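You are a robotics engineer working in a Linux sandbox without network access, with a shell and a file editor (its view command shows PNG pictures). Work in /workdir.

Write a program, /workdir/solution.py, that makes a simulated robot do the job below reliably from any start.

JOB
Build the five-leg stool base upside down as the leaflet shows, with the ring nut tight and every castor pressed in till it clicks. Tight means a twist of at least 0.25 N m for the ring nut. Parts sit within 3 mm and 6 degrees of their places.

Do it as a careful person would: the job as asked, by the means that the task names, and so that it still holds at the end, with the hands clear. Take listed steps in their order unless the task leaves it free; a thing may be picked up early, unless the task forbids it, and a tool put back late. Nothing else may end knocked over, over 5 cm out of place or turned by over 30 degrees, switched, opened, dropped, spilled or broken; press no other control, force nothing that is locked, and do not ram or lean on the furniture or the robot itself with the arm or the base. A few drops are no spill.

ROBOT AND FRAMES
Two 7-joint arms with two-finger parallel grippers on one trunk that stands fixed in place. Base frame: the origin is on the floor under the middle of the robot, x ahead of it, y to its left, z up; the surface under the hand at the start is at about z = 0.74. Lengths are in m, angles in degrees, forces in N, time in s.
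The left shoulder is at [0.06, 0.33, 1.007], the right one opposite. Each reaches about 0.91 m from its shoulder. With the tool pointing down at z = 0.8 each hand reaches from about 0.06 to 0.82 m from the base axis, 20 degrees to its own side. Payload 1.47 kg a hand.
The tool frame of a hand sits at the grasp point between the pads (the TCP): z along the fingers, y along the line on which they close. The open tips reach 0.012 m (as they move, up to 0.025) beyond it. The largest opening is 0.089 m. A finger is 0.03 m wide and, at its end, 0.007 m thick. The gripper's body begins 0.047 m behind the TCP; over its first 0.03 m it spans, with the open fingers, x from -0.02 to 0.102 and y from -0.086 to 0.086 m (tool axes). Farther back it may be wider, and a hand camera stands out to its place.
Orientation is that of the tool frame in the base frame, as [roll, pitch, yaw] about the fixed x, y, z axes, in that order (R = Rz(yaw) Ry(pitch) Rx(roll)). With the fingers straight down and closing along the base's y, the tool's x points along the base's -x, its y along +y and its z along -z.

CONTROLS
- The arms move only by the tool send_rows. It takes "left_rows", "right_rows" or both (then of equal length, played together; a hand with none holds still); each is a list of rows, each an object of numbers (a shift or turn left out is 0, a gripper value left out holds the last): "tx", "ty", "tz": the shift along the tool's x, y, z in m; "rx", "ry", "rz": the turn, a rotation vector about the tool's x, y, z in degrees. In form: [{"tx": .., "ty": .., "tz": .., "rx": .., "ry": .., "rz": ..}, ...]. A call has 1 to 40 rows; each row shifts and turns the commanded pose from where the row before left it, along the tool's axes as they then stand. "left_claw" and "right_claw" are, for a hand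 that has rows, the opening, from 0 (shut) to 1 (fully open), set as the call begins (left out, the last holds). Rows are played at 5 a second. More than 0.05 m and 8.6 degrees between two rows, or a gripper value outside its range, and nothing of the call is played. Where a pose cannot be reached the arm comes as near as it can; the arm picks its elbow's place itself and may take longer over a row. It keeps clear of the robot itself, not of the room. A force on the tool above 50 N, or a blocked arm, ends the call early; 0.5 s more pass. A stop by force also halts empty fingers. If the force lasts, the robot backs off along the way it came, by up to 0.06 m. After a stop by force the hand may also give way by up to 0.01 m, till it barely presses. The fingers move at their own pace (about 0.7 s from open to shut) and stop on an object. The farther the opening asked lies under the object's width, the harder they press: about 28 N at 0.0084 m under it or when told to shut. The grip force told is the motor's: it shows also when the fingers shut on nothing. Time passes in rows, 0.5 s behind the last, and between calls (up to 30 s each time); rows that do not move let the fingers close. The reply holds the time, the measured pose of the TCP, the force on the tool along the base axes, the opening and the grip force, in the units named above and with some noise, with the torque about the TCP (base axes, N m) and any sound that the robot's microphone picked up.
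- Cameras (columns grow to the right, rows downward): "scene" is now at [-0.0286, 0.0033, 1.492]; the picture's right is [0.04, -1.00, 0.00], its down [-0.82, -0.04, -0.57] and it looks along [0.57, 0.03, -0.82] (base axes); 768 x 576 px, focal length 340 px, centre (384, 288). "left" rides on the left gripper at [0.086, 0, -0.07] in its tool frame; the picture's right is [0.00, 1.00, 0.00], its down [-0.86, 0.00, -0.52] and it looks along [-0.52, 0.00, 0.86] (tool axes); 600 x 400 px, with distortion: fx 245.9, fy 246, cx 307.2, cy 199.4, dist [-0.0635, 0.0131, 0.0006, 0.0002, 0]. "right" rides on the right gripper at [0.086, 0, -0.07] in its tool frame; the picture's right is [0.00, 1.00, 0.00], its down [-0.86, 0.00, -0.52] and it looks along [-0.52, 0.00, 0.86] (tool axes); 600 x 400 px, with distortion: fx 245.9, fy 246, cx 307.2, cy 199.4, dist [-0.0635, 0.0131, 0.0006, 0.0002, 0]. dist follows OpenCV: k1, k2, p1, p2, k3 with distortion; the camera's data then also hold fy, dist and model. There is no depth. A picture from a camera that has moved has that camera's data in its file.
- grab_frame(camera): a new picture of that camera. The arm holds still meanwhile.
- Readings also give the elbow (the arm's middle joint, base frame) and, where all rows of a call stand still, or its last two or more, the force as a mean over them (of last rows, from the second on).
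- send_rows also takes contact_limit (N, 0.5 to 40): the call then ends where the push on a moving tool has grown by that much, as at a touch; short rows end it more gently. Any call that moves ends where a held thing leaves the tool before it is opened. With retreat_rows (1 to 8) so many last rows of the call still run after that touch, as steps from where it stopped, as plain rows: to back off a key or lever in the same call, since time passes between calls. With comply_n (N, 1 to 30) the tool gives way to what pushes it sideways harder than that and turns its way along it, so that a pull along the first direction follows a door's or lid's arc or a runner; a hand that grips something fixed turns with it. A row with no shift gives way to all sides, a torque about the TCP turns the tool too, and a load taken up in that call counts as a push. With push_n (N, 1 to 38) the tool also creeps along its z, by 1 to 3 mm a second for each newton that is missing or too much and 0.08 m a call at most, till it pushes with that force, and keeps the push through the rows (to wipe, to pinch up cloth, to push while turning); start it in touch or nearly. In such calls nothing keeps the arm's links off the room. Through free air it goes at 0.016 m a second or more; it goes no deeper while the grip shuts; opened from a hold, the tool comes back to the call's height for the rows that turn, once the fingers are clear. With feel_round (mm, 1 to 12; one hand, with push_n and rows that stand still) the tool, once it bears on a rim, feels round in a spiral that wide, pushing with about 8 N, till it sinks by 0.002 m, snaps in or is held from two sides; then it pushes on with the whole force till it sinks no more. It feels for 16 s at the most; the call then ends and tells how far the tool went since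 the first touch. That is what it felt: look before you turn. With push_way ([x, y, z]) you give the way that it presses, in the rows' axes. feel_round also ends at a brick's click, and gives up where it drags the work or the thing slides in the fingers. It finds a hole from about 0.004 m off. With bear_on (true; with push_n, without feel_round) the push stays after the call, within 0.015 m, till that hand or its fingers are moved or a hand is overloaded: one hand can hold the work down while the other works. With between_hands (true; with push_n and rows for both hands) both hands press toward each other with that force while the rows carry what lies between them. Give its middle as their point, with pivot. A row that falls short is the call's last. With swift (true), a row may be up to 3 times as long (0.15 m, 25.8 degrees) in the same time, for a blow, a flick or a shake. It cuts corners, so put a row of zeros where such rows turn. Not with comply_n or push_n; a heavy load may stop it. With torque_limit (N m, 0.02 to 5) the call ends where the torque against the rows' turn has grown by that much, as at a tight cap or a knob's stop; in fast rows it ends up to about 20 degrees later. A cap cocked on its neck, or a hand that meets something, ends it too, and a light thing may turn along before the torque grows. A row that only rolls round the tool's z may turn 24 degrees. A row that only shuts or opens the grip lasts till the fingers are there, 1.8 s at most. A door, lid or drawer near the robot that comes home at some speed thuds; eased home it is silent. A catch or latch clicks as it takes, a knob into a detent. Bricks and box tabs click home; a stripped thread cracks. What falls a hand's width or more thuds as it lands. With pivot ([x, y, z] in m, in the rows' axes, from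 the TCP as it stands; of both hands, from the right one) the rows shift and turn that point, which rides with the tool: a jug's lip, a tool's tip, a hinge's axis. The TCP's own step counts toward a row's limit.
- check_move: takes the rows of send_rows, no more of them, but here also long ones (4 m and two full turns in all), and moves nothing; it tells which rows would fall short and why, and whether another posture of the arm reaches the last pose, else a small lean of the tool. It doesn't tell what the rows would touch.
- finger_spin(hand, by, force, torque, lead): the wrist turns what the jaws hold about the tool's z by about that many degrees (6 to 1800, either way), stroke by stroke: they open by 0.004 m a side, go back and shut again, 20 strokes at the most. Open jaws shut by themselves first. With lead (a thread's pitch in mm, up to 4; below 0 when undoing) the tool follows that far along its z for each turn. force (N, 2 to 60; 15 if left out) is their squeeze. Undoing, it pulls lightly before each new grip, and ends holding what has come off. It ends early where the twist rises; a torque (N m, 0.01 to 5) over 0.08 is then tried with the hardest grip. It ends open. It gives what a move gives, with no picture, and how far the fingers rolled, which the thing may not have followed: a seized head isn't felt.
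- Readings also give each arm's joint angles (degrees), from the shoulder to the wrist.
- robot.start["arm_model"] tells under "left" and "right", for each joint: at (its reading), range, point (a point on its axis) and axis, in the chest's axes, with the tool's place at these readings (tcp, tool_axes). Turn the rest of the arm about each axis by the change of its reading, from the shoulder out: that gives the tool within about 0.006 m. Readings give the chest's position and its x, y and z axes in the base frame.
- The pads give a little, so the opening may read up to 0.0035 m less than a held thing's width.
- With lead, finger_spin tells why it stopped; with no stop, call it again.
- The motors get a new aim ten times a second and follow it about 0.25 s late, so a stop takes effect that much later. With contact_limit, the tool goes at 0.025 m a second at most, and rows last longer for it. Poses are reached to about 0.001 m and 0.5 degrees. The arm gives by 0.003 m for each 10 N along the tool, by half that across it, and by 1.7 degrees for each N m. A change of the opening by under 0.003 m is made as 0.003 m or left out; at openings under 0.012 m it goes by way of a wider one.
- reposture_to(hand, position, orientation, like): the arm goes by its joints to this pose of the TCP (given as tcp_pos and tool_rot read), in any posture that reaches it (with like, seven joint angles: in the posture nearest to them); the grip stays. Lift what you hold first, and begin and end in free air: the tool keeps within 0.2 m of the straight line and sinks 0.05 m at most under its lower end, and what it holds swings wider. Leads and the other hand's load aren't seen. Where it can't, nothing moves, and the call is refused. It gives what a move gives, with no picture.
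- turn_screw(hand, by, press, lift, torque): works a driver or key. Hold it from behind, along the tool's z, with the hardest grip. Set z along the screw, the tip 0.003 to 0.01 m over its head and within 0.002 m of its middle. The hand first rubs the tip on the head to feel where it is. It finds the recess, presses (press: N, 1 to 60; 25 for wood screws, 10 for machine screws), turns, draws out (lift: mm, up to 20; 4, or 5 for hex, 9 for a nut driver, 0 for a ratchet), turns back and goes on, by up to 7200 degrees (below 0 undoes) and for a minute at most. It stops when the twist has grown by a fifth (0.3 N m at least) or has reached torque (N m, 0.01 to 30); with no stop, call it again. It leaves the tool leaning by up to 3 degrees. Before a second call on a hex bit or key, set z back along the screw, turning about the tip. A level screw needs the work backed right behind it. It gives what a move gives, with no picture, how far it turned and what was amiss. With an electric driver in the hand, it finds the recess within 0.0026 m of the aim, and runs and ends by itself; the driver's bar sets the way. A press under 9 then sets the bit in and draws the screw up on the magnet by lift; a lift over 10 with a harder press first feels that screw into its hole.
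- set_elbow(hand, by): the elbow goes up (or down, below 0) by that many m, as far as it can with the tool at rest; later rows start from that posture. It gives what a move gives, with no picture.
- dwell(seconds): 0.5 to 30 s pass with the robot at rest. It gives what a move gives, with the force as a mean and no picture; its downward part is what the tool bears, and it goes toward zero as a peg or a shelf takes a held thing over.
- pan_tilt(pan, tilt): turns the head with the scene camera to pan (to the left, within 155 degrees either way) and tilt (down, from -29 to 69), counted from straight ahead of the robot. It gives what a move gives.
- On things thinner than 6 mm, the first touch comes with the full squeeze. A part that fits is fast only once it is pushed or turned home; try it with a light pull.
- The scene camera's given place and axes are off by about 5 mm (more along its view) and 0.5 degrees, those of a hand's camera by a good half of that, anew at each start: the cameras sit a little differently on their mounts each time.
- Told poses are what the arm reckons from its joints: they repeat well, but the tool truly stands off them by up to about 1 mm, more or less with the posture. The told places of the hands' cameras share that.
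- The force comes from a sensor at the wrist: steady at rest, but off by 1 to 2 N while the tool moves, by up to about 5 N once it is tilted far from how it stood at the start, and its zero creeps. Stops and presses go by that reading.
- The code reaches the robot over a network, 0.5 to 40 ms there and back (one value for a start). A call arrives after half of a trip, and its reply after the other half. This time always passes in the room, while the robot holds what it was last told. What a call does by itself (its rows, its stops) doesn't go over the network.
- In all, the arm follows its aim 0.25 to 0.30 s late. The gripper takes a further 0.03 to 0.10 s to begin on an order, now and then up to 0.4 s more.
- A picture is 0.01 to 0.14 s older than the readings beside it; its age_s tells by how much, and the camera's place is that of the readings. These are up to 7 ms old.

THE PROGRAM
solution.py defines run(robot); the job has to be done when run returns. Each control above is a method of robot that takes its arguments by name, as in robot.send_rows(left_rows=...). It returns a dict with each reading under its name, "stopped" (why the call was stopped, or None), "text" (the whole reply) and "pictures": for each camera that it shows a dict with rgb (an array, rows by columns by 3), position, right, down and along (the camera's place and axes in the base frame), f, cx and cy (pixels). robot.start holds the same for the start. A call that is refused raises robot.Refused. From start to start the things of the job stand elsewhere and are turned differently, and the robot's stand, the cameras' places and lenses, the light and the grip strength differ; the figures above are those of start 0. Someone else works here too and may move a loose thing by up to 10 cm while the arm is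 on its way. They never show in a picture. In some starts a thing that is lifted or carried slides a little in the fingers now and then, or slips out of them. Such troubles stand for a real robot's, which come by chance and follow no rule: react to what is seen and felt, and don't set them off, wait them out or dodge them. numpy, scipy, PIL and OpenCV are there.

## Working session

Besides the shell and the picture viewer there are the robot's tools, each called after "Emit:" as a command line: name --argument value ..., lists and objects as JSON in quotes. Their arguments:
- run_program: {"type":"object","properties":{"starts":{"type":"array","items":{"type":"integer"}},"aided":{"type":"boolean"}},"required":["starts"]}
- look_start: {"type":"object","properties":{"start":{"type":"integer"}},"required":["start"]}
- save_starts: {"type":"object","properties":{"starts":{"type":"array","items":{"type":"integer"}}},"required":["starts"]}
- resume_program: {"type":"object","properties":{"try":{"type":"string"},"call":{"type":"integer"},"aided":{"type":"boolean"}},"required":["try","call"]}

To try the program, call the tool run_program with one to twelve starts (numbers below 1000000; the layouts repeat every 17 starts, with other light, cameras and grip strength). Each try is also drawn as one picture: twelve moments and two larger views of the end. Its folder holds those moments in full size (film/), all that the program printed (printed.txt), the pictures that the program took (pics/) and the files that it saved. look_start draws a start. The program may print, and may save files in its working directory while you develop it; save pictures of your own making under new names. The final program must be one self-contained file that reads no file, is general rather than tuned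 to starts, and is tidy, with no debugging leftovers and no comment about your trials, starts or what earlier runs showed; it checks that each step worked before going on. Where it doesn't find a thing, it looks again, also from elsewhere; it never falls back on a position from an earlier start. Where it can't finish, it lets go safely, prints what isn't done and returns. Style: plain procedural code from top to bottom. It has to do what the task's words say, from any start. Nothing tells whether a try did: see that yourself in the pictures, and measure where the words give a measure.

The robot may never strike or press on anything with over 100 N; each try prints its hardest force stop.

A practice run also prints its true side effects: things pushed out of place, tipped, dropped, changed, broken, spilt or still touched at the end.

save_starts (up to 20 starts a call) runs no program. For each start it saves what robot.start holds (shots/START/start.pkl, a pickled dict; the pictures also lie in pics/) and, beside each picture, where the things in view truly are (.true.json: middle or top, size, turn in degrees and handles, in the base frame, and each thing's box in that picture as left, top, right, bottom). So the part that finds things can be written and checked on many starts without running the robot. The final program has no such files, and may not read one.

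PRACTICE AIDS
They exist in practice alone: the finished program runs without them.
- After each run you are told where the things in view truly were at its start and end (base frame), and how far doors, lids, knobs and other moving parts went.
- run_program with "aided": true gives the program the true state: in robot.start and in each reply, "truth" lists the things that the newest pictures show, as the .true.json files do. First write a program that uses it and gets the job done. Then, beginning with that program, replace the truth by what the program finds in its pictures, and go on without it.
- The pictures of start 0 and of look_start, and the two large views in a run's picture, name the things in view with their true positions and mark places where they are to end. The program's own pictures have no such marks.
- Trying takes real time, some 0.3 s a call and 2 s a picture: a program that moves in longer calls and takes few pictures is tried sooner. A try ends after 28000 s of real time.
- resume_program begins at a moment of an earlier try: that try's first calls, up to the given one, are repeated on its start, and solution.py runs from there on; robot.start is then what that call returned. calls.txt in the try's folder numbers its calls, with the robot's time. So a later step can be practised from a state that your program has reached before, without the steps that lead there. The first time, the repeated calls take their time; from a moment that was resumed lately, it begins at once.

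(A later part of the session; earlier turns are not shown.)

```bash
cd /workdir; cat src/f_*.py
```

```text
# ---------------------------------------------------------------- finding things

PAINTS = ("black", "tyre", "white", "orange", "brass", "wood", "edge")
VOXEL = 0.004

# The ways in which each kind of thing may lie, and the turns about the upright to try for each.
LIES = {
    "leaflet": [(turn(Y, 30), range(-24, 25, 3))],
    "tray": [(np.eye(4), range(-30, 31, 3))],
    "board": [(np.eye(4), range(-45, 46, 3))],
    "hub": [(np.eye(4), range(0, 72, 6))],
    "plate": [(np.eye(4), [0])],
    "nut": [(np.eye(4), [0]), (turn(Y, 90), range(0, 180, 15))],
    "leg": [(turn(X, roll), range(first, first + 180, 5)) for roll in (0, 90, -90, 180) for first in (0, 180)],
    "castor": [(lie, range(0, 360, 15)) for lie in
               [turn(Y, pitch) for pitch in (3, -127, -96, 70, 120, 170)] + [turn(X, 90), turn(X, -90)]],
    "insert": [(np.eye(4), [0]), (turn(Y, 180), [0])]
              + [(turn(Y, 81.5), range(first, first + 180, 20)) for first in (0, 180)],
}

# What a fit needs to count: its share of edges and its tint; and how many guesses are tried at one place.
PROOF = {"tray": (0.15, 0.3, 2), "board": (0.15, 0.3, 2), "hub": (0.25, 0, 2), "plate": (0.2, 0.6, 2),
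         "nut": (0.25, 0.6, 2), "leg": (0.3, 0.4, 6), "castor": (0.3, 0.5, 1), "insert": (0.3, 0.25, 4)}
WAYS = unit(np.random.default_rng(0).normal(size=(400, 3)))
RACK_HOLES = np.array([[0.084 * k - 0.182, -0.088, 0.015] for k in range(5)])


def ramp(values, zero, one):
    return np.clip((values - zero) / (one - zero), 0, 1)


def grid_of(xs, ys, z):
    return np.stack(np.broadcast_arrays(xs[:, None], ys[None], z), -1).astype(np.float32)


def robot_mask(view):
    """Where the picture shows a hand or an arm."""
    mask = np.zeros(view["rgb"].shape[:2], np.uint8)
    back = inverse(camera_of(view))
    corners = np.array([[x, y, z] for x in (-1, 1) for y in (-1, 1) for z in (-1, 1)])
    for hand, (frame, width, posture) in view["hands"].items():
        middles, halves = hand_boxes(width)
        shapes = list(apply(back @ frame, middles[:, None] + (halves[:, None] + 0.002) * corners))
        if hand == view["camera"]:
            shapes = shapes[:-2]
        else:
            centres, radii = arm_balls(hand, posture[None])
            balls = apply(back, centres[0])[:, None] + radii[:, None, None] * corners
            shapes += [np.vstack(pair) for pair in zip(balls, balls[1:])]
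        for shape in shapes:
            if shape[:, 2].min() > 0.005:
                cv2.fillConvexPoly(mask, cv2.convexHull(pixels(view, shape).astype(np.int32)), 1)
    return mask


def shown(view, points, mask):
    """Where points (base frame) lie in the picture, and how much that view counts for them."""
    local = apply(inverse(camera_of(view)).astype(np.float32), points)
    spots = pixels(view, local)
    free = in_picture(view, spots) & (local[..., 2] > 0.05) & (sample(mask, spots) == 0)
    return spots, free * (camera_of(view)[2, 3] - points[..., 2]) ** 2 / length(local) ** 3


def even_colours(view, mask):
    """The picture's colours as shares of the bare table's."""
    rgb = cv2.GaussianBlur(view["rgb"].astype(np.float32), (0, 0), 0.8) + 3
    table = grid_of(ROOM["front"] + np.arange(0.02, 0.6, 0.008), np.arange(ROOM["wall"], 0.62, 0.008), ROOM["table"])
    spots, weight = shown(view, table, mask)
    colours = sample(rgb, spots)[weight > 0] if weight.any() else rgb.reshape(-1, 3)
    level = np.percentile(colours[:, 0], 60)
    grey = colours[(colours[:, 2] > 0.8 * colours[:, 0]) & (colours[:, 0] > 0.6 * level)]
    rgb /= level * (np.median(grey / grey[:, :1], 0) if len(grey) > 20 else 1)
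    around = cv2.medianBlur((np.clip(rgb[::4, ::4, 0], 0.8, 1.3) * 150).astype(np.uint8), 21) / np.float32(150)
    return rgb / cv2.resize(around, rgb.shape[1::-1])[..., None]


def paint_maps(view):
    """For each paint, how well each pixel fits it (0 to 255), and the robot's mask."""
    if "paints" not in view:
        mask = robot_mask(view)
        red, green, blue = np.moveaxis(even_colours(view, mask), -1, 0)
        greenness, blueness = green / red, blue / red
        slope = length(np.hypot(*np.float32(view["slopes"]))) / 28 / (view["rgb"].mean(2) + 20)
        maps = [ramp(red, 0.68, 0.48) * ramp(blueness, 0.6, 0.75),
                ramp(red, 0.25, 0.45) * ramp(red, 0.98, 0.82) * ramp(blueness, 0.8, 0.92),
                ramp(blue, 1.02, 1.22),
                ramp(greenness, 0.72, 0.6),
                ramp(blueness, 0.56, 0.46) * ramp(greenness, 0.6, 0.7),
                ramp(blueness, 0.86, 0.76) * ramp(greenness, 0.62, 0.72),
                cv2.GaussianBlur(cv2.dilate(ramp(slope, 0.015, 0.05), np.ones((2, 2))), (0, 0), 1.0)]
        view["paints"] = (255 * np.stack(maps, -1)).astype(np.uint8), mask
    return view["paints"]


def paint_volume(views, low, high):
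    """For each paint and voxel over a patch of the table, the share of the views that show the paint there."""
    xs, ys = (np.arange(a, b, VOXEL) for a, b in zip(low, high))
    layers = []
    for z in ROOM["table"] + np.arange(0, 0.112, VOXEL):
        total, weights = 0, 0.2
        for view in views:
            maps, mask = paint_maps(view)
            spots, weight = shown(view, grid_of(xs, ys, z), mask)
            total, weights = total + sample(maps, spots) * weight[..., None], weights + weight
        layers.append((total / weights[..., None]).astype(np.uint8))
    return {"paints": np.ascontiguousarray(np.moveaxis(layers, -1, 0)), "low": np.array(low), "views": views}


def resting(kind, lie, height):
    """The pose of a thing that lies so, with its middle over the origin and its lowest point at height."""
    model = MODELS[kind]
    x, y, _ = apply(lie, model["middle"][None])[0]
    return shift(-x, -y, height - apply(lie, model["skin"])[:, 2].min()) @ lie


def marks_of(kind, frame):
    """Groups of points by which a thing is known from above: each with its places, paints and weight."""
    model, body = MODELS[kind], [{"kind": kind, "pose": frame}]
    skin, edges = apply(frame, model["skin"]), apply(frame, model["edges"])
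    top = ROOM["table"] + 0.105
    faces = np.flatnonzero((model["normals"] @ frame[2, :3] > 0.45) & (skin[:, 2] < top) & (model["paints"] != "steel"))
    faces = faces[:200][~behind_parts(frame[:3, 3] + 9 * Z, skin[faces[:200]] + 0.003 * Z, body)][:100]
    paints = np.array([PAINTS.index(paint if paint in PAINTS else "edge") for paint in model["paints"][faces]])
    lifted = apply(frame, model["edges"] + model["cell"] * model["outward"])
    edges = edges[~behind_parts(frame[:3, 3] + 9 * Z, lifted, body) & (edges[:, 2] < top)]
    edges = edges[::len(edges) // 100 + 1]

    rim = cv2.convexHull(skin[skin[:, 2] < top, :2].astype(np.float32))[:, 0]
    steps = np.concatenate([[0], np.cumsum(length(np.roll(rim, -1, 0) - rim))])
    along = np.linspace(0, steps[-1], 40, endpoint=False)
    rim = np.stack([np.interp(along, steps[:-1], values, period=steps[-1]) for values in rim.T], 1)
    rim += 0.009 * unit(np.roll(rim, -1, 0) - np.roll(rim, 1, 0))[:, ::-1] * [1, -1]
    nearest = length(rim[:, None] - skin[faces, :2]).argmin(1)
    return [(skin[faces], paints, 0.1 if kind == "hub" else 0.7),
            (edges, np.full(len(edges), PAINTS.index("edge")), 0.9 if kind == "hub" else 0.5),
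            (np.column_stack([rim, skin[faces[nearest], 2]]), paints[nearest], -0.5)]


def guesses(volume, kind):
    """Poses at which the volume's paints look like this kind of thing, with their scores, the best first."""
    rows, columns = volume["paints"].shape[2:]
    margin, found = 75, []
    padded = np.pad(volume["paints"], ((0, 0), (0, 0), (margin, margin), (margin, margin)))
    for lie, headings in LIES[kind]:
        best, which, frames = np.zeros((rows, columns), np.float32), np.zeros((rows, columns), int), []
        for height in [0.0] if kind in ("leaflet", "hub", *BOARDS) else [0.002, 0.019 if kind == "plate" else 0.014]:
            frame = resting(kind, lie, ROOM["table"] + height)
            marks = marks_of(kind, frame)
            for heading in headings:
                score = np.zeros((rows, columns), np.float32)
                for points, paints, weight in marks:
                    cells = np.rint((apply(turn(Z, heading), points) - ROOM["table"] * Z) / VOXEL).astype(int)
                    total = np.zeros((rows, columns), np.uint16)
                    for (i, j, k), paint in zip(cells + [margin, margin, 0], paints):
                        total += padded[paint, max(k, 0), i:i + rows, j:j + columns]
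                    score += total * np.float32(weight / 255 / len(points))
                which[score > best] = len(frames)
                best = np.maximum(best, score)
                frames.append(turn(Z, heading) @ frame)
        for cell in np.argwhere((best == ndimage.maximum_filter(best, 5)) & (best > 0.15)):
            found.append((float(best[tuple(cell)]), shift(*(volume["low"] + VOXEL * cell)) @ frames[which[tuple(cell)]]))
    return sorted(found, key=lambda guess: -guess[0])


def best_views(views, point, count):
    weights = np.array([shown(view, point[None, None], paint_maps(view)[1])[1].item() for view in views])
    return [views[k] for k in np.argsort(-weights)[:count] if weights[k] > 0]


def overlap(part, things):
    """The share of a part's surface that lies inside the room's walls or in the place of another part."""
    skin = apply(part["pose"], MODELS[part["kind"]]["skin"][:300])
    rivals = [thing for thing in things if thing["kind"] not in BOARDS or part["kind"] in BOARDS]
    return np.mean((gap_to(rivals, skin, 0.002) < 0.001) | (room_gap(skin) < -0.006))


def tint(part, views, things):
    """How well the pictures' colours suit a part at its pose, from 0 to 1."""
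    model, total, count = MODELS[part["kind"]], 0.0, 1e-6
    known = np.flatnonzero(np.isin(model["paints"], PAINTS))[:500]
    points, normals = apply(part["pose"], model["skin"][known]), model["normals"][known] @ part["pose"][:3, :3].T
    paints = np.array([PAINTS.index(paint) for paint in model["paints"][known]], int)
    for view in views:
        eye = camera_of(view)[:3, 3]
        spots = pixels(view, apply(inverse(camera_of(view)), points))
        seen = in_picture(view, spots) & (np.sum(normals * unit(eye - points), 1) > 0.4) & (normals[:, 2] > 0.3)
        seen[seen] = ~behind_hands(view, points[seen])
        seen[seen] = ~behind_parts(eye, (points + 0.001 * normals)[seen], [part, *things])
        if seen.any():
            total += sample(paint_maps(view)[0], spots[None, seen])[0, np.arange(seen.sum()), paints[seen]].sum() / 255
            count += seen.sum()
    return total / count if len(known) else 1.0


def facing(kind):
    """For each of the ways to look at a model, how much of each surface point shows."""
    model = MODELS[kind]
    if "facing" not in model:
        points, normals, body = model["skin"][:300], model["normals"][:300], [{"kind": kind, "pose": np.eye(4)}]
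        model["facing"] = np.array([np.maximum(0, normals @ way - 0.15)
                                    * ~behind_parts(way, points + 0.001 * normals, body) for way in WAYS], np.float32)
    return model["facing"]


def castor_likeness(frames, shaded, count):
    """How well the light and dark of a castor at each pose matches the pictures."""
    model, total, area = MODELS["castor"], 0, 1
    base, gain = np.where(model["paints"][:count] == "black", [[0.26], [0.09]], [[0.55], [0.3]])
    want = np.log(base + gain * np.maximum(0, frames[:, 2, :3] @ model["normals"][:count].T)).astype(np.float32)
    for view, image in shaded:
        seen = (inverse(camera_of(view)) @ frames).astype(np.float32)
        way = -np.einsum("nij,ni->nj", seen[:, :3, :3], apply(seen, model["middle"][None])[:, 0])
        spots = pixels(view, apply(seen, model["skin"][:count].astype(np.float32)))
        shade, grey, free = np.moveaxis(sample(image, spots), -1, 0)
        weight = facing("castor")[(way @ WAYS.T).argmax(1), :count] * free * in_picture(view, spots)
        size = weight.sum(1) + 1e-3
        weight /= size[:, None]
        a, b = (values - (weight * values).sum(1, keepdims=True) for values in (shade, want))
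        pattern = (weight * a * b).sum(1) / np.sqrt(((weight * a * a).sum(1) + 0.01) * ((weight * b * b).sum(1) + 0.01))
        level = (weight * grey * np.exp(-0.5 * ((shade - want) / 0.3) ** 2)).sum(1)
        total, area = total + (pattern + level) / 2 * size, area + size
    return total / area


def jiggled(frames, distance, degrees, dice):
    """Castor poses shaken about their middles; every fourth is also spun about one of its axes."""
    spins = dice.normal(size=(len(frames), 3)) * degrees
    count = len(spins[1::4])
    spins[1::4] += np.eye(3)[dice.integers(0, 3, count)] * dice.uniform(-180, 180, (count, 1))
    moves = np.tile(np.eye(4), (len(frames), 1, 1))
    moves[:, :3, :3] = Rotation.from_rotvec(spins, degrees=True).as_matrix()
    moves[:, :3, 3] = dice.normal(size=(len(frames), 3)) * distance
    middle = shift(*MODELS["castor"]["middle"])
    return frames @ middle @ moves @ inverse(middle)


def castor_poses(frame, views):
    """Up to three different poses near this one at which the pictures' shades look like a castor."""
    shaded, dice = [], np.random.default_rng(0)
    for view in views:
        mask = paint_maps(view)[1]
        red, green, blue = np.moveaxis(even_colours(view, mask), -1, 0)
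        shaded.append((view, np.stack([np.log(green), ramp(blue / red, 0.72, 0.86), 1 - mask], -1).astype(np.float32)))
    frames = np.vstack([[frame] * 50, jiggled(np.array([frame] * 3000), 0.006, 150, dice)])
    scores = castor_likeness(frames, shaded, 100)
    for keep, tries, step in ((300, 8, 5), (200, 8, 4), (100, 12, 3), (50, 16, 2.5), (25, 16, 2), (12, 24, 1.5)):
        best = frames[np.argsort(-scores)[:keep]]
        frames = jiggled(np.repeat(best, tries, 0), step / 1000, 2.6 * step, dice)
        frames[::tries] = best
        scores = castor_likeness(frames, shaded, 100 if keep > 50 else 300).reshape(keep, tries)
        frames, scores = frames[tries * np.arange(keep) + scores.argmax(1)], scores.max(1)
    chosen = []
    for k in np.argsort(-scores):
        if scores[k] > 0.42 and all(turn_between(frames[k], earlier) > 12 for earlier in chosen):
            chosen.append(frames[k])
    return chosen[:3]


def rolled(frame, degrees):
    """A castor's pose turned about its axle."""
    return frame @ WHEEL @ turn(Y, degrees) @ inverse(WHEEL)


def castor_fit(guess, views, things):
    """A castor's wheels are fitted first, then its stem: in a hole of the rack, or where it shows."""
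    def best_of(frames, spread, reaches):
        fits = [refit({"kind": "castor", "pose": frame}, views, spread, reaches, things) for frame in frames]
        return max(fits, key=lambda fit: fit["share"], default={**guess, "share": 0})

    fit = best_of(castor_poses(guess["pose"], views), (3, 3, 3, 5, 5, 5), (6, 4, 2.5))
    if fit["share"] < 0.25:
        return fit
    frames = np.array([rolled(fit["pose"], degrees) for degrees in range(-70, 71)])
    for tray in parts_of("tray"):
        misses = length(frames[:, None, :3, 3] - apply(tray["pose"], RACK_HOLES)).min(1)
        if misses.min() < 0.008:
            return {**fit, "pose": frames[misses.argmin()], "firm": True}
    return best_of([best_of(frames[::10], (1, 1, 1, 3, 3, 3), (3, 2.5))["pose"]], (2, 2, 2, 3, 3, 3), (3, 2.5, 2.5))


def level_fit(guess, views, things):
    """A free fit, replaced by one that stands level if the pictures suit that as well."""
    kind = guess["kind"]
    if kind in (*BOARDS, "hub"):
        return {**refit(guess, views, (8, 8, 0.1, 0.05, 0.05, 3), (10, 6, 4, 3, 2.5), things), "firm": True}
    fit = refit(guess, views, (4, 4, 5, 8, 8, 8), (10, 6, 4, 3, 2.5), things)
    if fit["share"] > 0.25 and angle_between(fit["pose"][:3, 2], Z) < 25:
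        level = shift(*middle_of(fit)) @ turn(Z, heading_of(fit["pose"][:3, 0])) @ shift(*-MODELS[kind]["middle"])
        for frame, rise in ((grounded(kind, level), 0.1), (level, 2)):
            trial = refit({"kind": kind, "pose": frame}, views, (3, 3, rise, 0.05, 0.05, 2), (5, 3, 2.5), things)
            if trial["share"] > 0.88 * fit["share"]:
                return {**trial, "firm": True}
    return fit


def find(volume, kind, count, things):
    """Up to count things of a kind, apart from these things, that the volume's pictures bear out."""
    fits, tried = [], np.zeros((0, 3))
    least_share, least_tint, per_place = PROOF[kind]
    for _, frame in guesses(volume, kind):
        guess = {"kind": kind, "pose": frame}
        middle, sure = middle_of(guess), [fit for fit in fits if fit["share"] > least_share + 0.12]
        if len(tried) == per_place * (count + 3) + 10 or (len(sure) >= count and len(tried) > count + 1):
            break
        if middle[0] < ROOM["front"] - 0.015 or np.sum(length(tried - middle) < 0.03) >= per_place:
            continue
        below = middle - np.arange(0, 0.08, 0.01)[:, None] * Z
        if overlap(guess, things + sure) > 0.3 or gap_to(without(things + sure, *parts_of(*BOARDS)), below).min() < 0:
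            continue
        tried = np.vstack([tried, middle])
        views = best_views(volume["views"], middle, 5)
        fit = (castor_fit if kind == "castor" else level_fit)(guess, views, things)
        fit["tint"] = tint(fit, views, things)
        if fit["share"] > least_share and fit["tint"] > least_tint and overlap(fit, things + sure) < 0.12:
            fits.append(fit)
    found = []
    for fit in sorted(fits, key=lambda fit: -fit["share"] - 0.4 * fit["tint"]):
        if len(found) < count and overlap(fit, things + found) < 0.12:
            found.append({"firm": False, "state": "loose", "base": None, "shunned": [], **fit})
    return found
```

```bash
cd /workdir; cat src/g_*.py src/h_*.py
```

```text
# ---------------------------------------------------------------- moving

CAMERA_ON_TOOL = shift(0.0863, 0, -0.0707) @ turn(Y, -31.14) @ turn(Z, 90)


def hand_points(width):
    """Points on the outside of a hand at this opening (tool frame)."""
    points = []
    for middle, half in zip(*hand_boxes(width)):
        spacing = 0.009 if middle[2] > -0.04 else 0.02
        axes = [np.linspace(-1, 1, int(2 * size / spacing) + 2) for size in half]
        grid = np.stack(np.meshgrid(*axes), -1).reshape(-1, 3)
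        points.append(middle + half * grid[np.abs(grid).max(1) == 1])
    return np.vstack(points)


def clearance(frames, points, things):
    """For each pose, how near these points of it come to the room, the arms' feet or things."""
    result = [np.zeros(0)]
    for first in range(0, len(frames), 200):
        placed = apply(frames[first:first + 200], points)
        feet = [length((placed - shoulder(hand))[..., :2]) - 0.07 for hand in HANDS]
        result.append(np.minimum.reduce([room_gap(placed), gap_to(things, placed, 0.022), *feet]).min(1))
    return np.concatenate(result)


def rows_between(start, end, step):
    """Rows that carry the tool from one pose to another along a straight line."""
    way = inverse(start) @ end
    spin = Rotation.from_matrix(way[:3, :3]).as_rotvec()
    count = min(36, int(max(length(way[:3, 3]) / step, np.degrees(length(spin)) / 8)) + 1)
    rows = []
    for k in range(count):
        move = Rotation.from_rotvec(-spin * k / count).apply(way[:3, 3])
        values = np.concatenate([move, np.degrees(spin)]) / count
        rows.append(dict(zip(("tx", "ty", "tz", "rx", "ry", "rz"), values.tolist())))
    return rows


def play(hand, rows, width=None, **options):
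    """Play rows; returns why they were stopped, or None."""
    if width is not None:
        options[hand + "_claw"] = float(np.clip(width / FULL_OPENING, 0, 1))
    return command("send_rows", **{hand + "_rows": rows}, **options)["stopped"]


def glide(hand, target, step=0.025, **options):
    return play(hand, rows_between(tool(hand), target, step) + [{}], **options)


def set_opening(hand, width):
    play(hand, [{}] * 3, width)


def way_is_clear(hand, start, end, points, things):
    """Whether the arm and these points of the hand stay clear between two postures."""
    postures = np.linspace(start, end, int(np.abs(end - start).max() / 0.05) + 6)
    gap = arm_gap(hand, postures, joints(other(hand)))
    if gap.min() < min(0.024, gap[0], gap[-1]) - 0.004:
        return False
    tools = forward(hand, postures)[0]
    gone = np.cumsum(length(np.diff(tools[:, :3, 3], axis=0, prepend=tools[:1, :3, 3])))
    gap = clearance(tools, points, things)
    need = np.minimum(gap[0] + 0.1 * gone, gap[-1] + 0.1 * (gone[-1] - gone)) - 0.003
    return (gap > np.minimum(need, 0.018)).all()


def rest_pose(hand):
    if hand == "left":
        return downward((0.42, 0.54, 1.08), 15)
    return downward((0.46, ROOM["wall"] + 0.2, 1.12), 0)


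def detours(hand, target):
    """Tool poses to go by: over the way's two ends, drawn in toward the resting place, and that place."""
    rest, frames = rest_pose(hand), [rest_pose(hand), downward((0.45, shoulder(hand)[1] / 2, 1.05), 0)]
    for end in (tool(hand), target):
        inward = (rest[:3, 3] - end[:3, 3]) * [1, 1, 0]
        frames += [shift(*(share * inward + rise * Z)) @ end
                   for share, rise in ((0, 0.05), (0.1, 0.1), (0.3, 0.17), (0.7, max(0, 1.05 - end[2, 3])))]
        frames.append(downward(end[:3, 3] + 0.3 * inward + 0.15 * Z, heading_of(end[:3, 3] - shoulder(hand))))
    return np.array(frames)


def travel(hand, target, then=None):
    """Bring the tool to a pose through free air, in an easy posture; False where there is no way."""
    here, beside, load = joints(hand), joints(other(hand)), ROBOT["held"].get(hand)
    points, things = hand_points(opening(hand)), without(ROOM["parts"], load)
    if load:
        points = np.vstack([points, apply(load["in_hand"], MODELS[load["kind"]]["skin"][:250])])
    goal, cost = postures_for(hand, target[None], beside, here, None if then is None else then[None])
    if np.isinf(cost[0]):
        return False
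    frames = detours(hand, target)
    postures, cost = postures_for(hand, frames, beside, (here + goal[0]) / 2)
    usable = np.isfinite(cost) & (clearance(frames, points, things) > 0.02)
    stops = [(target, goal[0]), (None, here), *zip(frames[usable], postures[usable])]
    routes, reached = [(0.0, 0.0, [1])], set()
    while routes:
        _, spent, route = heapq.heappop(routes)
        posture = stops[route[-1]][1]
        if route[-1] in reached or (route[1:] and not way_is_clear(hand, stops[route[-2]][1], posture, points, things)):
            continue
        if route[-1] == 0:
            return all(swing(hand, *stops[k]) for k in route[1:])
        reached.add(route[-1])
        for k, (_, onward) in enumerate(stops):
            total = spent + 0.6 + length(onward - posture)
            heapq.heappush(routes, (total + length(goal[0] - onward) + 0.6 * (k > 0), total, route + [k]))
    return False


def swing(hand, target, posture):
    """Go by the joints; a way that the robot turns down is split in two."""
    stops = [(target, posture)]
    while stops:
        frame, like = stops[-1]
        angles = Rotation.from_matrix(frame[:3, :3]).as_euler("xyz", degrees=True)
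        try:
            reply = command("reposture_to", hand=hand, position=frame[:3, 3].tolist(),
                            orientation=angles.tolist(), like=np.degrees(like).tolist())
        except ROBOT["link"].Refused:
            if np.abs(like - joints(hand)).max() < 0.3:
                return False
            halfway = (like + joints(hand)) / 2
            stops.append((forward(hand, halfway[None])[0][0], halfway))
            continue
        require(not reply["stopped"], f"the {hand} arm was stopped on its way")
        stops.pop()
    return True


def go(hand, target, then=None):
    require(travel(hand, target, then), f"there is no free way for the {hand} arm")


def park(hand):
    if length(tool(hand)[:3, 3] - rest_pose(hand)[:3, 3]) > 0.02:
        go(hand, rest_pose(hand))
    ROBOT["rest"][hand] = joints(hand)


# ---------------------------------------------------------------- looking

def look(camera):
    """A new picture, taken once the arm has come to rest."""
    if camera in HANDS:
        play(camera, [{}])
    return make_view(camera, command("grab_frame", camera=camera)["pictures"][camera])


def look_around(hand, point, distance, count):
    """Up to count pictures of a point from different sides."""
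    park(other(hand))
    views, outward = [], heading_of(point - shoulder(hand))
    for side, pitch in ((-80, 5), (0, 31), (80, 5), (140, 15), (-140, 15), (-45, 30), (45, 30), (0, 55), (0, 5)):
        frame = downward((0, 0, 0), outward + side, pitch)
        frame = shift(*(point - apply(frame @ CAMERA_ON_TOOL, distance * Z[None])[0])) @ frame
        if len(views) < count and travel(hand, frame):
            views.append(look(hand))
    return views


def look_everywhere():
    """Pictures of the whole table, from both hands and the head."""
    near, far, wall = max(0.43, ROOM["front"] + 0.14), min(0.68, ROOM["front"] + 0.38), ROOM["wall"]
    rounds = {"left": [(near + 0.02, 0.45, 0, 0), (far + 0.02, 0.47, 0, 31), (far, 0.42, -90, 0),
                       (near, 0.42, -90, 0), (near + 0.06, 0.2, -30, 20)],
              "right": [(near + 0.02, wall + 0.24, 0, 0), (near, wall + 0.19, -90, 20), (far, wall + 0.19, -90, 20),
                        (far + 0.02, wall + 0.22, 0, 31), (far, wall + 0.27, 90, 0), (near, wall + 0.28, 90, 0),
                        (near + 0.08, -0.04, 30, 20)]}
    views = []
    for hand in HANDS:
        park(other(hand))
        for x, y, heading, pitch in rounds[hand]:
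            if travel(hand, downward((x, y, ROOM["table"] + 0.26), heading, pitch)):
                views.append(look(hand))
    park("right")
    return views + [look("scene")]


def whole_table(views):
    return paint_volume(views, (ROOM["front"] - 0.1, ROOM["wall"] - 0.04), (ROOM["front"] + 0.7, 0.8))


def nearer_hand(point):
    return min(HANDS, key=lambda hand: length(point - shoulder(hand)))


def hunt(part):
    """Find a part that is not where it was: first around that place, then on the whole table."""
    point, things = np.append(middle_of(part)[:2], ROOM["table"] + 0.02), things_but(part, *riders_of(part))
    for hand in HANDS:
        if hand not in ROBOT["held"]:
            set_opening(hand, FULL_OPENING)
    views = look_around(nearer_hand(point), point, 0.3, 3)
    found = find(paint_volume(views, point[:2] - 0.2, point[:2] + 0.2), part["kind"], 1, things) if views else []
    found = found or find(whole_table(views + look_everywhere()), part["kind"], 1, things)
    require(found, f"a {part['kind']} is not to be found")
    move(part, found[0]["pose"])
    part.update(firm=found[0]["firm"], state="loose", shunned=[])
# ---------------------------------------------------------------- choosing grasps

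ROUND = range(0, 360, 15)
STOP_COST = 3.0


def pinch(frame, width, depth, cost, use="fit", aside=0.0, spare=0.012):
    """A grasp whose pads close on the origin of frame, with the tips depth beyond it.

    Its use is to fit the part, only to carry it, or to pass it to the other hand.
    """
    return {"pose": frame @ shift(aside, 0, depth - tip_reach(width)), "width": width, "open": width + spare,
            "cost": cost, "use": use}


def leg_grasps():
    grasps = []
    for x in (0.072, 0.1, 0.13, 0.16):
        width, top, cost = 0.0385 - 0.06 * x, 0.0488 - 0.121 * x, ((x - 0.085) / 0.06) ** 2
        for heading in (180, 0):
            for pitch in (-15, 0, 15, 30, 45):
                frame = downward((x, 0, top - (0.012 if x < 0.11 else 0.008)), heading, pitch)
                fits = x < 0.08 and 0 <= pitch <= 30
                grasps.append(pinch(frame, width, 0.011, cost + 0.6 * (heading == 0), "fit" if fits else "carry"))
                for roll in (-28, -15, 15, 28) if x < 0.14 and pitch in (0, 15, 30) else ():
                    frame = shift(x, 0, top - 0.009) @ turn(X, roll) @ downward((0, 0, 0), heading, pitch)
                    grasps.append(pinch(frame, width, 0.011, cost + 1 + abs(roll) / 15, "carry", spare=0.024))
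    for side in (1, -1):
        frame = shift(0.155, 0.006 * side, 0.015) @ turn(X, -90 * side) @ downward((0, 0, 0), 0)
        grasps.append(pinch(frame, 0.031, 0.011, 1, "pass", spare=0.016))
    return grasps


def insert_grasps():
    grasps = [pinch(downward((0, 0, 0.0283), heading, pitch), 0.0232, 0.007, abs(pitch) / 60)
              for heading in ROUND for pitch in (-15, 0, 15, 30)]
    return grasps + [pinch(downward((0, 0, 0.0283), heading, pitch), 0.0232, 0.005, 1.5, "carry", aside)
                     for heading in ROUND[::2] for pitch in (-50, -35, 45, 60, 80) for aside in (-0.007, 0.007)]


def castor_grasps():
    grasps = []
    for heading in (180, 0):
        for pitch in range(-135, 136, 15):
            use, cost = "fit" if abs(pitch) <= 30 else "carry", min(1, abs(pitch) / 60)
            grasps.append(pinch(downward((0.014, 0, 0.059), heading, pitch), 0.048, 0.012, cost + (heading == 0), use))
            if abs(pitch) <= 105:
                grasps.append(pinch(downward((0.0175, 0, 0.059), heading + 90, pitch), 0.0545, 0.012, cost + 1.5, use))
    return grasps


GRASPS = {
    "hub": [pinch(downward((0, 0, 0.064), heading, pitch), 0.0385, 0.011, pitch / 60)
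            for heading in ROUND for pitch in (0, 15, 30)],
    "leg": leg_grasps(),
    "plate": [pinch(downward((0, 0, 0.012), heading, pitch), 0.052, 0.0058 - pitch / 4000, pitch / 20)
              for heading in ROUND for pitch in (0, 10, 20)],
    "nut": [pinch(downward((0, 0, 0.01), heading, pitch), 0.055, 0.0062 - pitch / 4000, pitch / 20)
            for heading in ROUND for pitch in (0, 10, 20, 35)],
    "insert": insert_grasps(),
    "castor": castor_grasps(),
}


def effort(tools, width, things, hands=HANDS):
    """How hard it is for each hand, open to width, to come to each tool pose."""
    _, first, back = np.unique(tools.reshape(-1, 16).round(4) + 0.0, axis=0, return_index=True, return_inverse=True)
    tools, points = tools.reshape(-1, 4, 4)[first], hand_points(width)
    lean = angle_between(tools[:, :3, 2], -Z)
    cost = np.where(lean < 76, (lean / 45) ** 2, np.inf)
    for backed, need in ((0.0, 0.0005), (0.025, 0.003), (0.05, 0.005), (0.075, 0.008)):
        live = np.isfinite(cost)
        gap = clearance(tools[live] @ shift(z=-backed), points, things)
        cost[live] += np.where(gap > need, (np.maximum(0, need + 0.005 - gap) / 0.005) ** 2, np.inf)
    live, result = np.isfinite(cost), np.array([cost] * len(hands))
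    for costs, hand in zip(result, hands):
        costs[live] += postures_for(hand, tools[live], ROBOT["rest"][other(hand)], then=shift(z=0.07) @ tools[live])[1]
    return result[:, back.ravel()]


def efforts(frames, grasps, things):
    """The effort for each hand of holding a part at each of these poses with each grasp."""
    result = np.zeros((len(HANDS), len(frames), len(grasps)))
    widths, poses = (np.array([grasp[key] for grasp in grasps]) for key in ("open", "pose"))
    for width in np.unique(widths):
        tools = np.array(frames)[:, None] @ poses[widths == width]
        result[:, :, widths == width] = effort(tools, width, things).reshape(len(HANDS), len(frames), -1)
    return result + [grasp["cost"] for grasp in grasps]


def pick_efforts(part):
    """The effort of each grasp on a part where it is, for each hand; grasps that failed there count more."""
    grasps = GRASPS[part["kind"]]
    cost = efforts([part["pose"]], grasps, things_but(part))[:, 0]
    for hand, failed in part["shunned"]:
        tools = part["pose"] @ np.array([grasp["pose"] for grasp in grasps])
        near = (length(tools[:, :3, 3] - failed[:3, 3]) < 0.015) & (np.abs(tools - failed).max((1, 2)) < 0.5)
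        cost[HANDS.index(hand), near] += 2
    if holder_of(part):
        cost[HANDS.index(holder_of(part))] = np.inf
        cost[:, ~used_to(grasps, "fit")] = np.inf
    return cost


def used_to(grasps, use):
    return np.array([grasp["use"] == use for grasp in grasps])


def holder_of(part):
    return next((hand for hand, held in ROBOT["held"].items() if held is part), None)


# ---------------------------------------------------------------- choosing places

LEG_SEATS = [turn(Z, 72 * k) @ shift(0.035) for k in range(5)]
SOCKET = shift(0.2024)
INSERT_SEAT, CASTOR_SEAT = SOCKET @ shift(z=0.0155), SOCKET @ shift(z=0.0237)


def place_at(seat, base=None, cost=0.0, giver=None):
    """A pose for a part, on another part or in the room; with a giver it is held there for the other hand."""
    return {"seat": seat, "base": base, "cost": cost, "giver": giver}


def pose_of(place):
    return place["seat"] if place["base"] is None else place["base"]["pose"] @ place["seat"]


def table_places(kind, things):
    """Places on the table or a board where a part can lie clear of these things."""
    solids, skin = without(things, *parts_of(*BOARDS)), MODELS[kind]["skin"][:150]
    lies = [turn(Y, -129), turn(X, 90), turn(X, -90)] if kind == "castor" else [np.eye(4)]
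    lies = np.array([turn(Z, yaw) @ resting(kind, lie, ROOM["table"]) for lie in lies for yaw in ROUND[::2]])
    spots = grid_of(ROOM["front"] + np.arange(0.07, 0.42, 0.02), np.arange(-0.3, 0.58, 0.02), ROOM["table"] + 0.02)
    spots = spots.reshape(-1, 3)
    score = gap_to(solids, spots, 0.09) - 0.1 * length(spots[:, :2] - [0.45, 0.0])
    places, used = [], 0
    while used < (3 if kind == "castor" else 6) and np.isfinite(score.max()):
        spot = spots[score.argmax()]
        frames = grounded(kind, shift(*spot[:2]) @ lies)
        body = apply(frames, skin)
        wider = body + 0.012 * unit((body - spot) * [1, 1, 0])
        good = (np.ptp(floor_under(np.hstack([body, wider])), axis=1) == 0) & (wider[..., 0].min(1) > ROOM["front"])
        good &= (gap_to(solids, body).min(1) > 0.015) & (room_gap(body + 0.05 * Z).min(1) > 0.04)
        places += [place_at(frame) for frame in frames[good]]
        used += good.any()
        score[length(spots - spot) < (0.11 if good.any() else 0.03)] = -np.inf
    return places


def stopovers(part):
    """Places where a part can wait to be taken anew: the table, a free socket, or the other hand."""
    places = table_places(part["kind"], things_but(part))
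    if part["kind"] == "castor":
        for leg in parts_of("leg", state="built"):
            if [rider["kind"] for rider in riders_of(leg)] == ["insert"]:
                places += [place_at(CASTOR_SEAT @ shift(z=0.004) @ turn(Z, swivel), leg) for swivel in ROUND[::2]]
    if part["kind"] == "leg" and abs(part["pose"][2, 2]) < 0.7:
        for yaw in (-25, 0, 25, 155, 180, 205):
            for roll in (-45, 45):
                frame = shift(0.47, 0, ROOM["table"] + 0.16) @ turn(Z, yaw) @ turn(X, roll) @ shift(-0.11)
                places.append(place_at(frame, giver="right" if frame[1, 2] > 0 else "left"))
    return places


def plan(part, goals):
    """The first carry of the easiest way to a goal: hand, grasp, and stopovers with their costs from there on."""
    grasps, things = GRASPS[part["kind"]], things_but(part)
    fitting, own = used_to(grasps, "fit"), [grasp["cost"] for grasp in grasps]
    usable = fitting | (goals[0]["base"] is None)
    picks, ends = pick_efforts(part), np.full((len(HANDS), len(grasps)), np.inf)
    costs = efforts([pose_of(goal) for goal in goals], [grasps[k] for k in np.flatnonzero(usable)], things)
    ends[:, usable] = (costs + np.array([[goal["cost"]] for goal in goals])).min(1)
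    onward = ends = ends - own
    stops = stopovers(part) if (picks + ends).min() > STOP_COST + 1.5 and np.isfinite(picks).any() else []
    if stops:
        takes = efforts([pose_of(stop) for stop in stops], grasps, things)
        gives = takes - own
        for k, stop in enumerate(stops):
            if stop["giver"]:
                side = HANDS.index(stop["giver"])
                gives[1 - side, k] = gives[side, k, ~used_to(grasps, "pass")] = np.inf
                takes[side, k] = takes[1 - side, k, ~fitting] = np.inf
        for _ in range(3):
            values = (takes + onward[:, None]).min((0, 2)) + STOP_COST
            onward = np.minimum(ends, (gives + values[:, None]).min(1))
        stops = [{**stop, "cost": value} for stop, value in zip(stops, values) if np.isfinite(value)]
    total = picks + onward
    if np.isinf(total.min()):
        return None
    side, best = np.unravel_index(total.argmin(), total.shape)
    return HANDS[side], grasps[best], stops


def easiest(hand, places):
    """The place, if any, to which the hand gets the part most easily as it now holds it."""
    part = ROBOT["held"][hand]
    places = [place for place in places if place["giver"] in (None, hand)]
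    if not places:
        return None
    tools = np.array([pose_of(place) for place in places]) @ inverse(part["in_hand"])
    cost = effort(tools, part["grasp"]["open"], things_but(), [hand])[0] + [place["cost"] for place in places]
    return places[cost.argmin()] if np.isfinite(cost.min()) else None
```

```bash
cd /workdir; cat src/i_*.py
```

```text
# ---------------------------------------------------------------- taking and placing parts

CLOSE_UP = (12, 6, 3, 2.5)

# How high over its place a part is held while it is lined up.
LOOK_FROM = {"hub": 0.03, "leg": 0.043, "plate": 0.036, "nut": 0.014, "insert": 0.023, "castor": 0.06}


def see(part, views):
    """Put a part's pose right from fresh pictures; False where they don't show it."""
    riders = [rider for rider in riders_of(part) if rider["kind"] not in ("leg", "castor")]
    spread = (3, 3, 2, 4, 4, 4)
    if part["firm"]:
        spread = (3, 3, 0.05, 0.02, 0.02, 1 if part["state"] == "built" else 3)
    fit = refit(part, views, spread, CLOSE_UP, without(ROOM["parts"], part, *riders), riders=riders)
    if fit["share"] > 0.33:
        move(part, fit["pose"])
    return fit["share"] > 0.33


def see_held(hand, view):
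    """Find how a part sits in the fingers; if it has slid, look for it farther from where it was gripped."""
    part, frame = ROBOT["held"][hand], tool(hand)

    def fitted(slide):
        guess = {"kind": part["kind"], "pose": frame @ slide @ part["gripped"]}
        return refit(guess, [view], (1.2, 1, 1.5, 1, 2, 1), CLOSE_UP, axes=frame[:3, :3])

    fit = fitted(np.eye(4))
    if fit["share"] < 0.42:
        slid = max((fitted(shift(x, 0, z) @ turn(Y, pitch)) for x in (-0.004, 0, 0.004) for z in (-0.004, 0, 0.004, 0.008)
                    for pitch in (-20, -10, 0, 10, 20)), key=lambda trial: trial["share"])
        if slid["share"] > fit["share"] + 0.06:
            fit, part["gripped"] = slid, inverse(frame) @ slid["pose"]
    require(fit["share"] > 0.2, f"the {part['kind']} does not show in the {hand} hand")
    part.update(pose=fit["pose"], in_hand=inverse(frame) @ fit["pose"])


def close_in(hand, target):
    """The last part of the way to a grasp, ready to stop at a touch; then the fingers shut."""
    glide(hand, target @ shift(z=-0.045))
    glide(hand, target, contact_limit=5)
    require(length(tool(hand)[:3, 3] - target[:3, 3]) < 0.004, f"the {hand} hand met something")
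    set_opening(hand, 0)


def back_off(hand, width):
    set_opening(hand, width)
    glide(hand, tool(hand) @ shift(z=-0.065))


def pick(hand, part, grasp):
    """Take a part from where it lies or from the other hand."""
    giver, target = holder_of(part), part["pose"] @ grasp["pose"]
    part["shunned"].append((hand, target))
    if not giver:
        park(other(hand))
    set_opening(hand, grasp["open"])
    go(hand, target @ shift(z=-0.075), target)
    require(see(part, [look(hand)]), f"the {part['kind']} is not where it was")
    close_in(hand, part["pose"] @ grasp["pose"])
    require(grasp["width"] - 0.005 < opening(hand) < grasp["open"] - 0.006, f"the {part['kind']} was not gripped well")
    in_hand = inverse(tool(hand)) @ part["pose"]
    if opening(hand) < grasp["width"] + 0.003:
        in_hand = centred(part["kind"], grasp, in_hand)
    part.update(grasp=grasp, gripped=in_hand, in_hand=in_hand, shunned=[], firm=False, base=None)
    ROBOT["held"][hand] = part
    if giver:
        del ROBOT["held"][giver]
        back_off(giver, 0.06)
        park(giver)
        return
    axis = part["pose"][:3, 2] if part["pose"][2, 2] > 0.9 else Z
    glide(hand, shift(*0.03 * axis) @ tool(hand), step=0.008)
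    glide(hand, shift(z=0.04) @ tool(hand))
    require(opening(hand) > grasp["width"] - 0.008, f"the {part['kind']} slipped out")


def centred(kind, grasp, in_hand):
    """How a part sits once the pads have drawn it to their middle and, a leg, square to them."""
    result = inverse(grasp["pose"])
    if kind == "leg" and grasp["use"] != "pass":
        slant = np.degrees(np.arcsin(result[1, 2]))
        result = turn(result[:3, 0], slant * np.sign(result[1, 1])) @ result
    miss = in_hand[:3, 3] - inverse(grasp["pose"])[:3, 3]
    return shift(miss[0], 0, miss[2]) @ result if length(miss) < 0.005 else result


def tool_over(hand, place, height):
    return shift(z=height) @ pose_of(place) @ inverse(ROBOT["held"][hand]["in_hand"])


def offset_from(hand, place):
    """Where the held part stands from its place."""
    return (tool(hand) @ ROBOT["held"][hand]["in_hand"] - pose_of(place))[:3, 3]


def line_up(hand, place):
    """Hold the part over its place, and put it in line by what the hand's camera shows of both."""
    part, base = ROBOT["held"][hand], place["base"]
    height = LOOK_FROM[part["kind"]] if base else 0.03
    go(hand, tool_over(hand, place, max(height + 0.025, 0.055)), tool_over(hand, place, 0))
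    for _ in range(4):
        view = look(hand)
        see_held(hand, view)
        if base and not see(base, [view]):
            require(see(base, look_around(hand, pose_of(place)[:3, 3], 0.26, 2)), f"the {base['kind']} has moved")
            go(hand, tool_over(hand, place, height + 0.025), tool_over(hand, place, 0))
            continue
        offset = offset_from(hand, place)
        if length(offset[:2]) < 0.0005 and offset[2] < height + 0.003:
            return
        glide(hand, tool_over(hand, place, height))
        if not base:
            return


def lower(hand, place, beyond):
    """Lower the part till it touches or is beyond its place by so much; where it catches early, feel for the hole."""
    part = ROBOT["held"][hand]
    if not place["base"]:
        glide(hand, tool_over(hand, place, -beyond), step=0.003, contact_limit=4)
        return
    if part["kind"] == "castor":
        glide(hand, tool_over(hand, place, 0.03))
    glide(hand, tool_over(hand, place, -beyond), step=0.004, contact_limit=5, comply_n=2)
    for _ in range(2):
        if offset_from(hand, place)[2] > 0.005:
            play(hand, [{}] * 5, push_n=8, feel_round=4, push_way=(-tool(hand)[2, :3]).tolist())
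        if offset_from(hand, place)[2] > 0.003:
            glide(hand, shift(z=-offset_from(hand, place)[2] - beyond) @ tool(hand), 0.004, contact_limit=7, comply_n=2)
    require(offset_from(hand, place)[2] < 0.005, f"the {part['kind']} did not go in")


def let_go(hand):
    part = ROBOT["held"].pop(hand)
    part["pose"] = tool(hand) @ part["in_hand"]
    back_off(hand, part["grasp"]["open"] + 0.002)


def put(hand, place):
    """Set the held part down at a place where it is to wait, or hold it out for the other hand."""
    part = ROBOT["held"][hand]
    if place["giver"]:
        go(hand, tool_over(hand, place, 0))
        see_held(hand, look(hand))
        return
    line_up(hand, place)
    lower(hand, place, 0.0 if place["base"] else 0.008)
    let_go(hand)
    part["pose"] = shift(z=-0.003) @ pose_of(place) if place["base"] else pose_of(place)
    part["firm"] = part["kind"] != "castor"
    if not see(part, [look(hand)]):
        hunt(part)


def bring(part, goals):
    """Get a part into a hand that can take it to a goal, by stopovers if need be: the hand and the goal."""
    for _ in range(6):
        chosen = plan(part, goals)
        if not chosen:
            make_room(part, goals)
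            continue
        hand, grasp, stops = chosen
        pick(hand, part, grasp)
        direct = goals if grasp["use"] == "fit" or not goals[0]["base"] else []
        place = easiest(hand, direct + stops) or easiest(hand, stopovers(part))
        require(place, f"there is no place for the {part['kind']}")
        if any(place is goal for goal in goals):
            return hand, place
        put(hand, place)
    raise Failed(f"the {part['kind']} cannot be brought to its place")


def make_room(part, goals):
    """Move aside the loose part that is most in the way."""
    skin = MODELS[part["kind"]]["skin"][:200]
    points = np.vstack([apply(part["pose"], skin), apply(pose_of(goals[0]), skin)])
    loose = without(parts_of("leg", "plate", "nut", "insert", "castor", state="loose"), part)
    gaps = [gap_to([thing], points).min() + np.isinf(pick_efforts(thing)).all() for thing in loose]
    require(min(gaps, default=1) < 0.035, f"the {part['kind']} is out of reach")
    put_aside(loose[int(np.argmin(gaps))])


def put_aside(part):
    """Lay a part down away from where it is and from where the legs are to go."""
    ghosts = [{"kind": "leg", "pose": parts_of("hub")[0]["pose"] @ seat} for seat in LEG_SEATS]
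    places = table_places(part["kind"], things_but() + ghosts)
    require(places and plan(part, places), f"the {part['kind']} is in the way")
    put(*bring(part, places))


def recover(part):
    """After a mishap: draw the hands back, set down what they hold, and find the part again."""
    for hand, held in list(ROBOT["held"].items()):
        held["pose"] = tool(hand) @ held["in_hand"]
        if opening(hand) < 0.008:
            del ROBOT["held"][hand]
            if held is not part:
                hunt(held)
    for hand in HANDS:
        if hand in ROBOT["held"]:
            glide(hand, shift(z=0.05) @ tool(hand), step=0.01)
        elif tool(hand)[2, 3] < ROOM["table"] + 0.2:
            back_off(hand, max(opening(hand) + 0.012, 0.04))
    for hand, held in list(ROBOT["held"].items()):
        place = easiest(hand, [stop for stop in stopovers(held) if not stop["giver"]])
        require(place, f"there is no place for the {held['kind']}")
        put(hand, place)
        if held is part:
            return
    if part["state"] == "loose":
        hunt(part)
```

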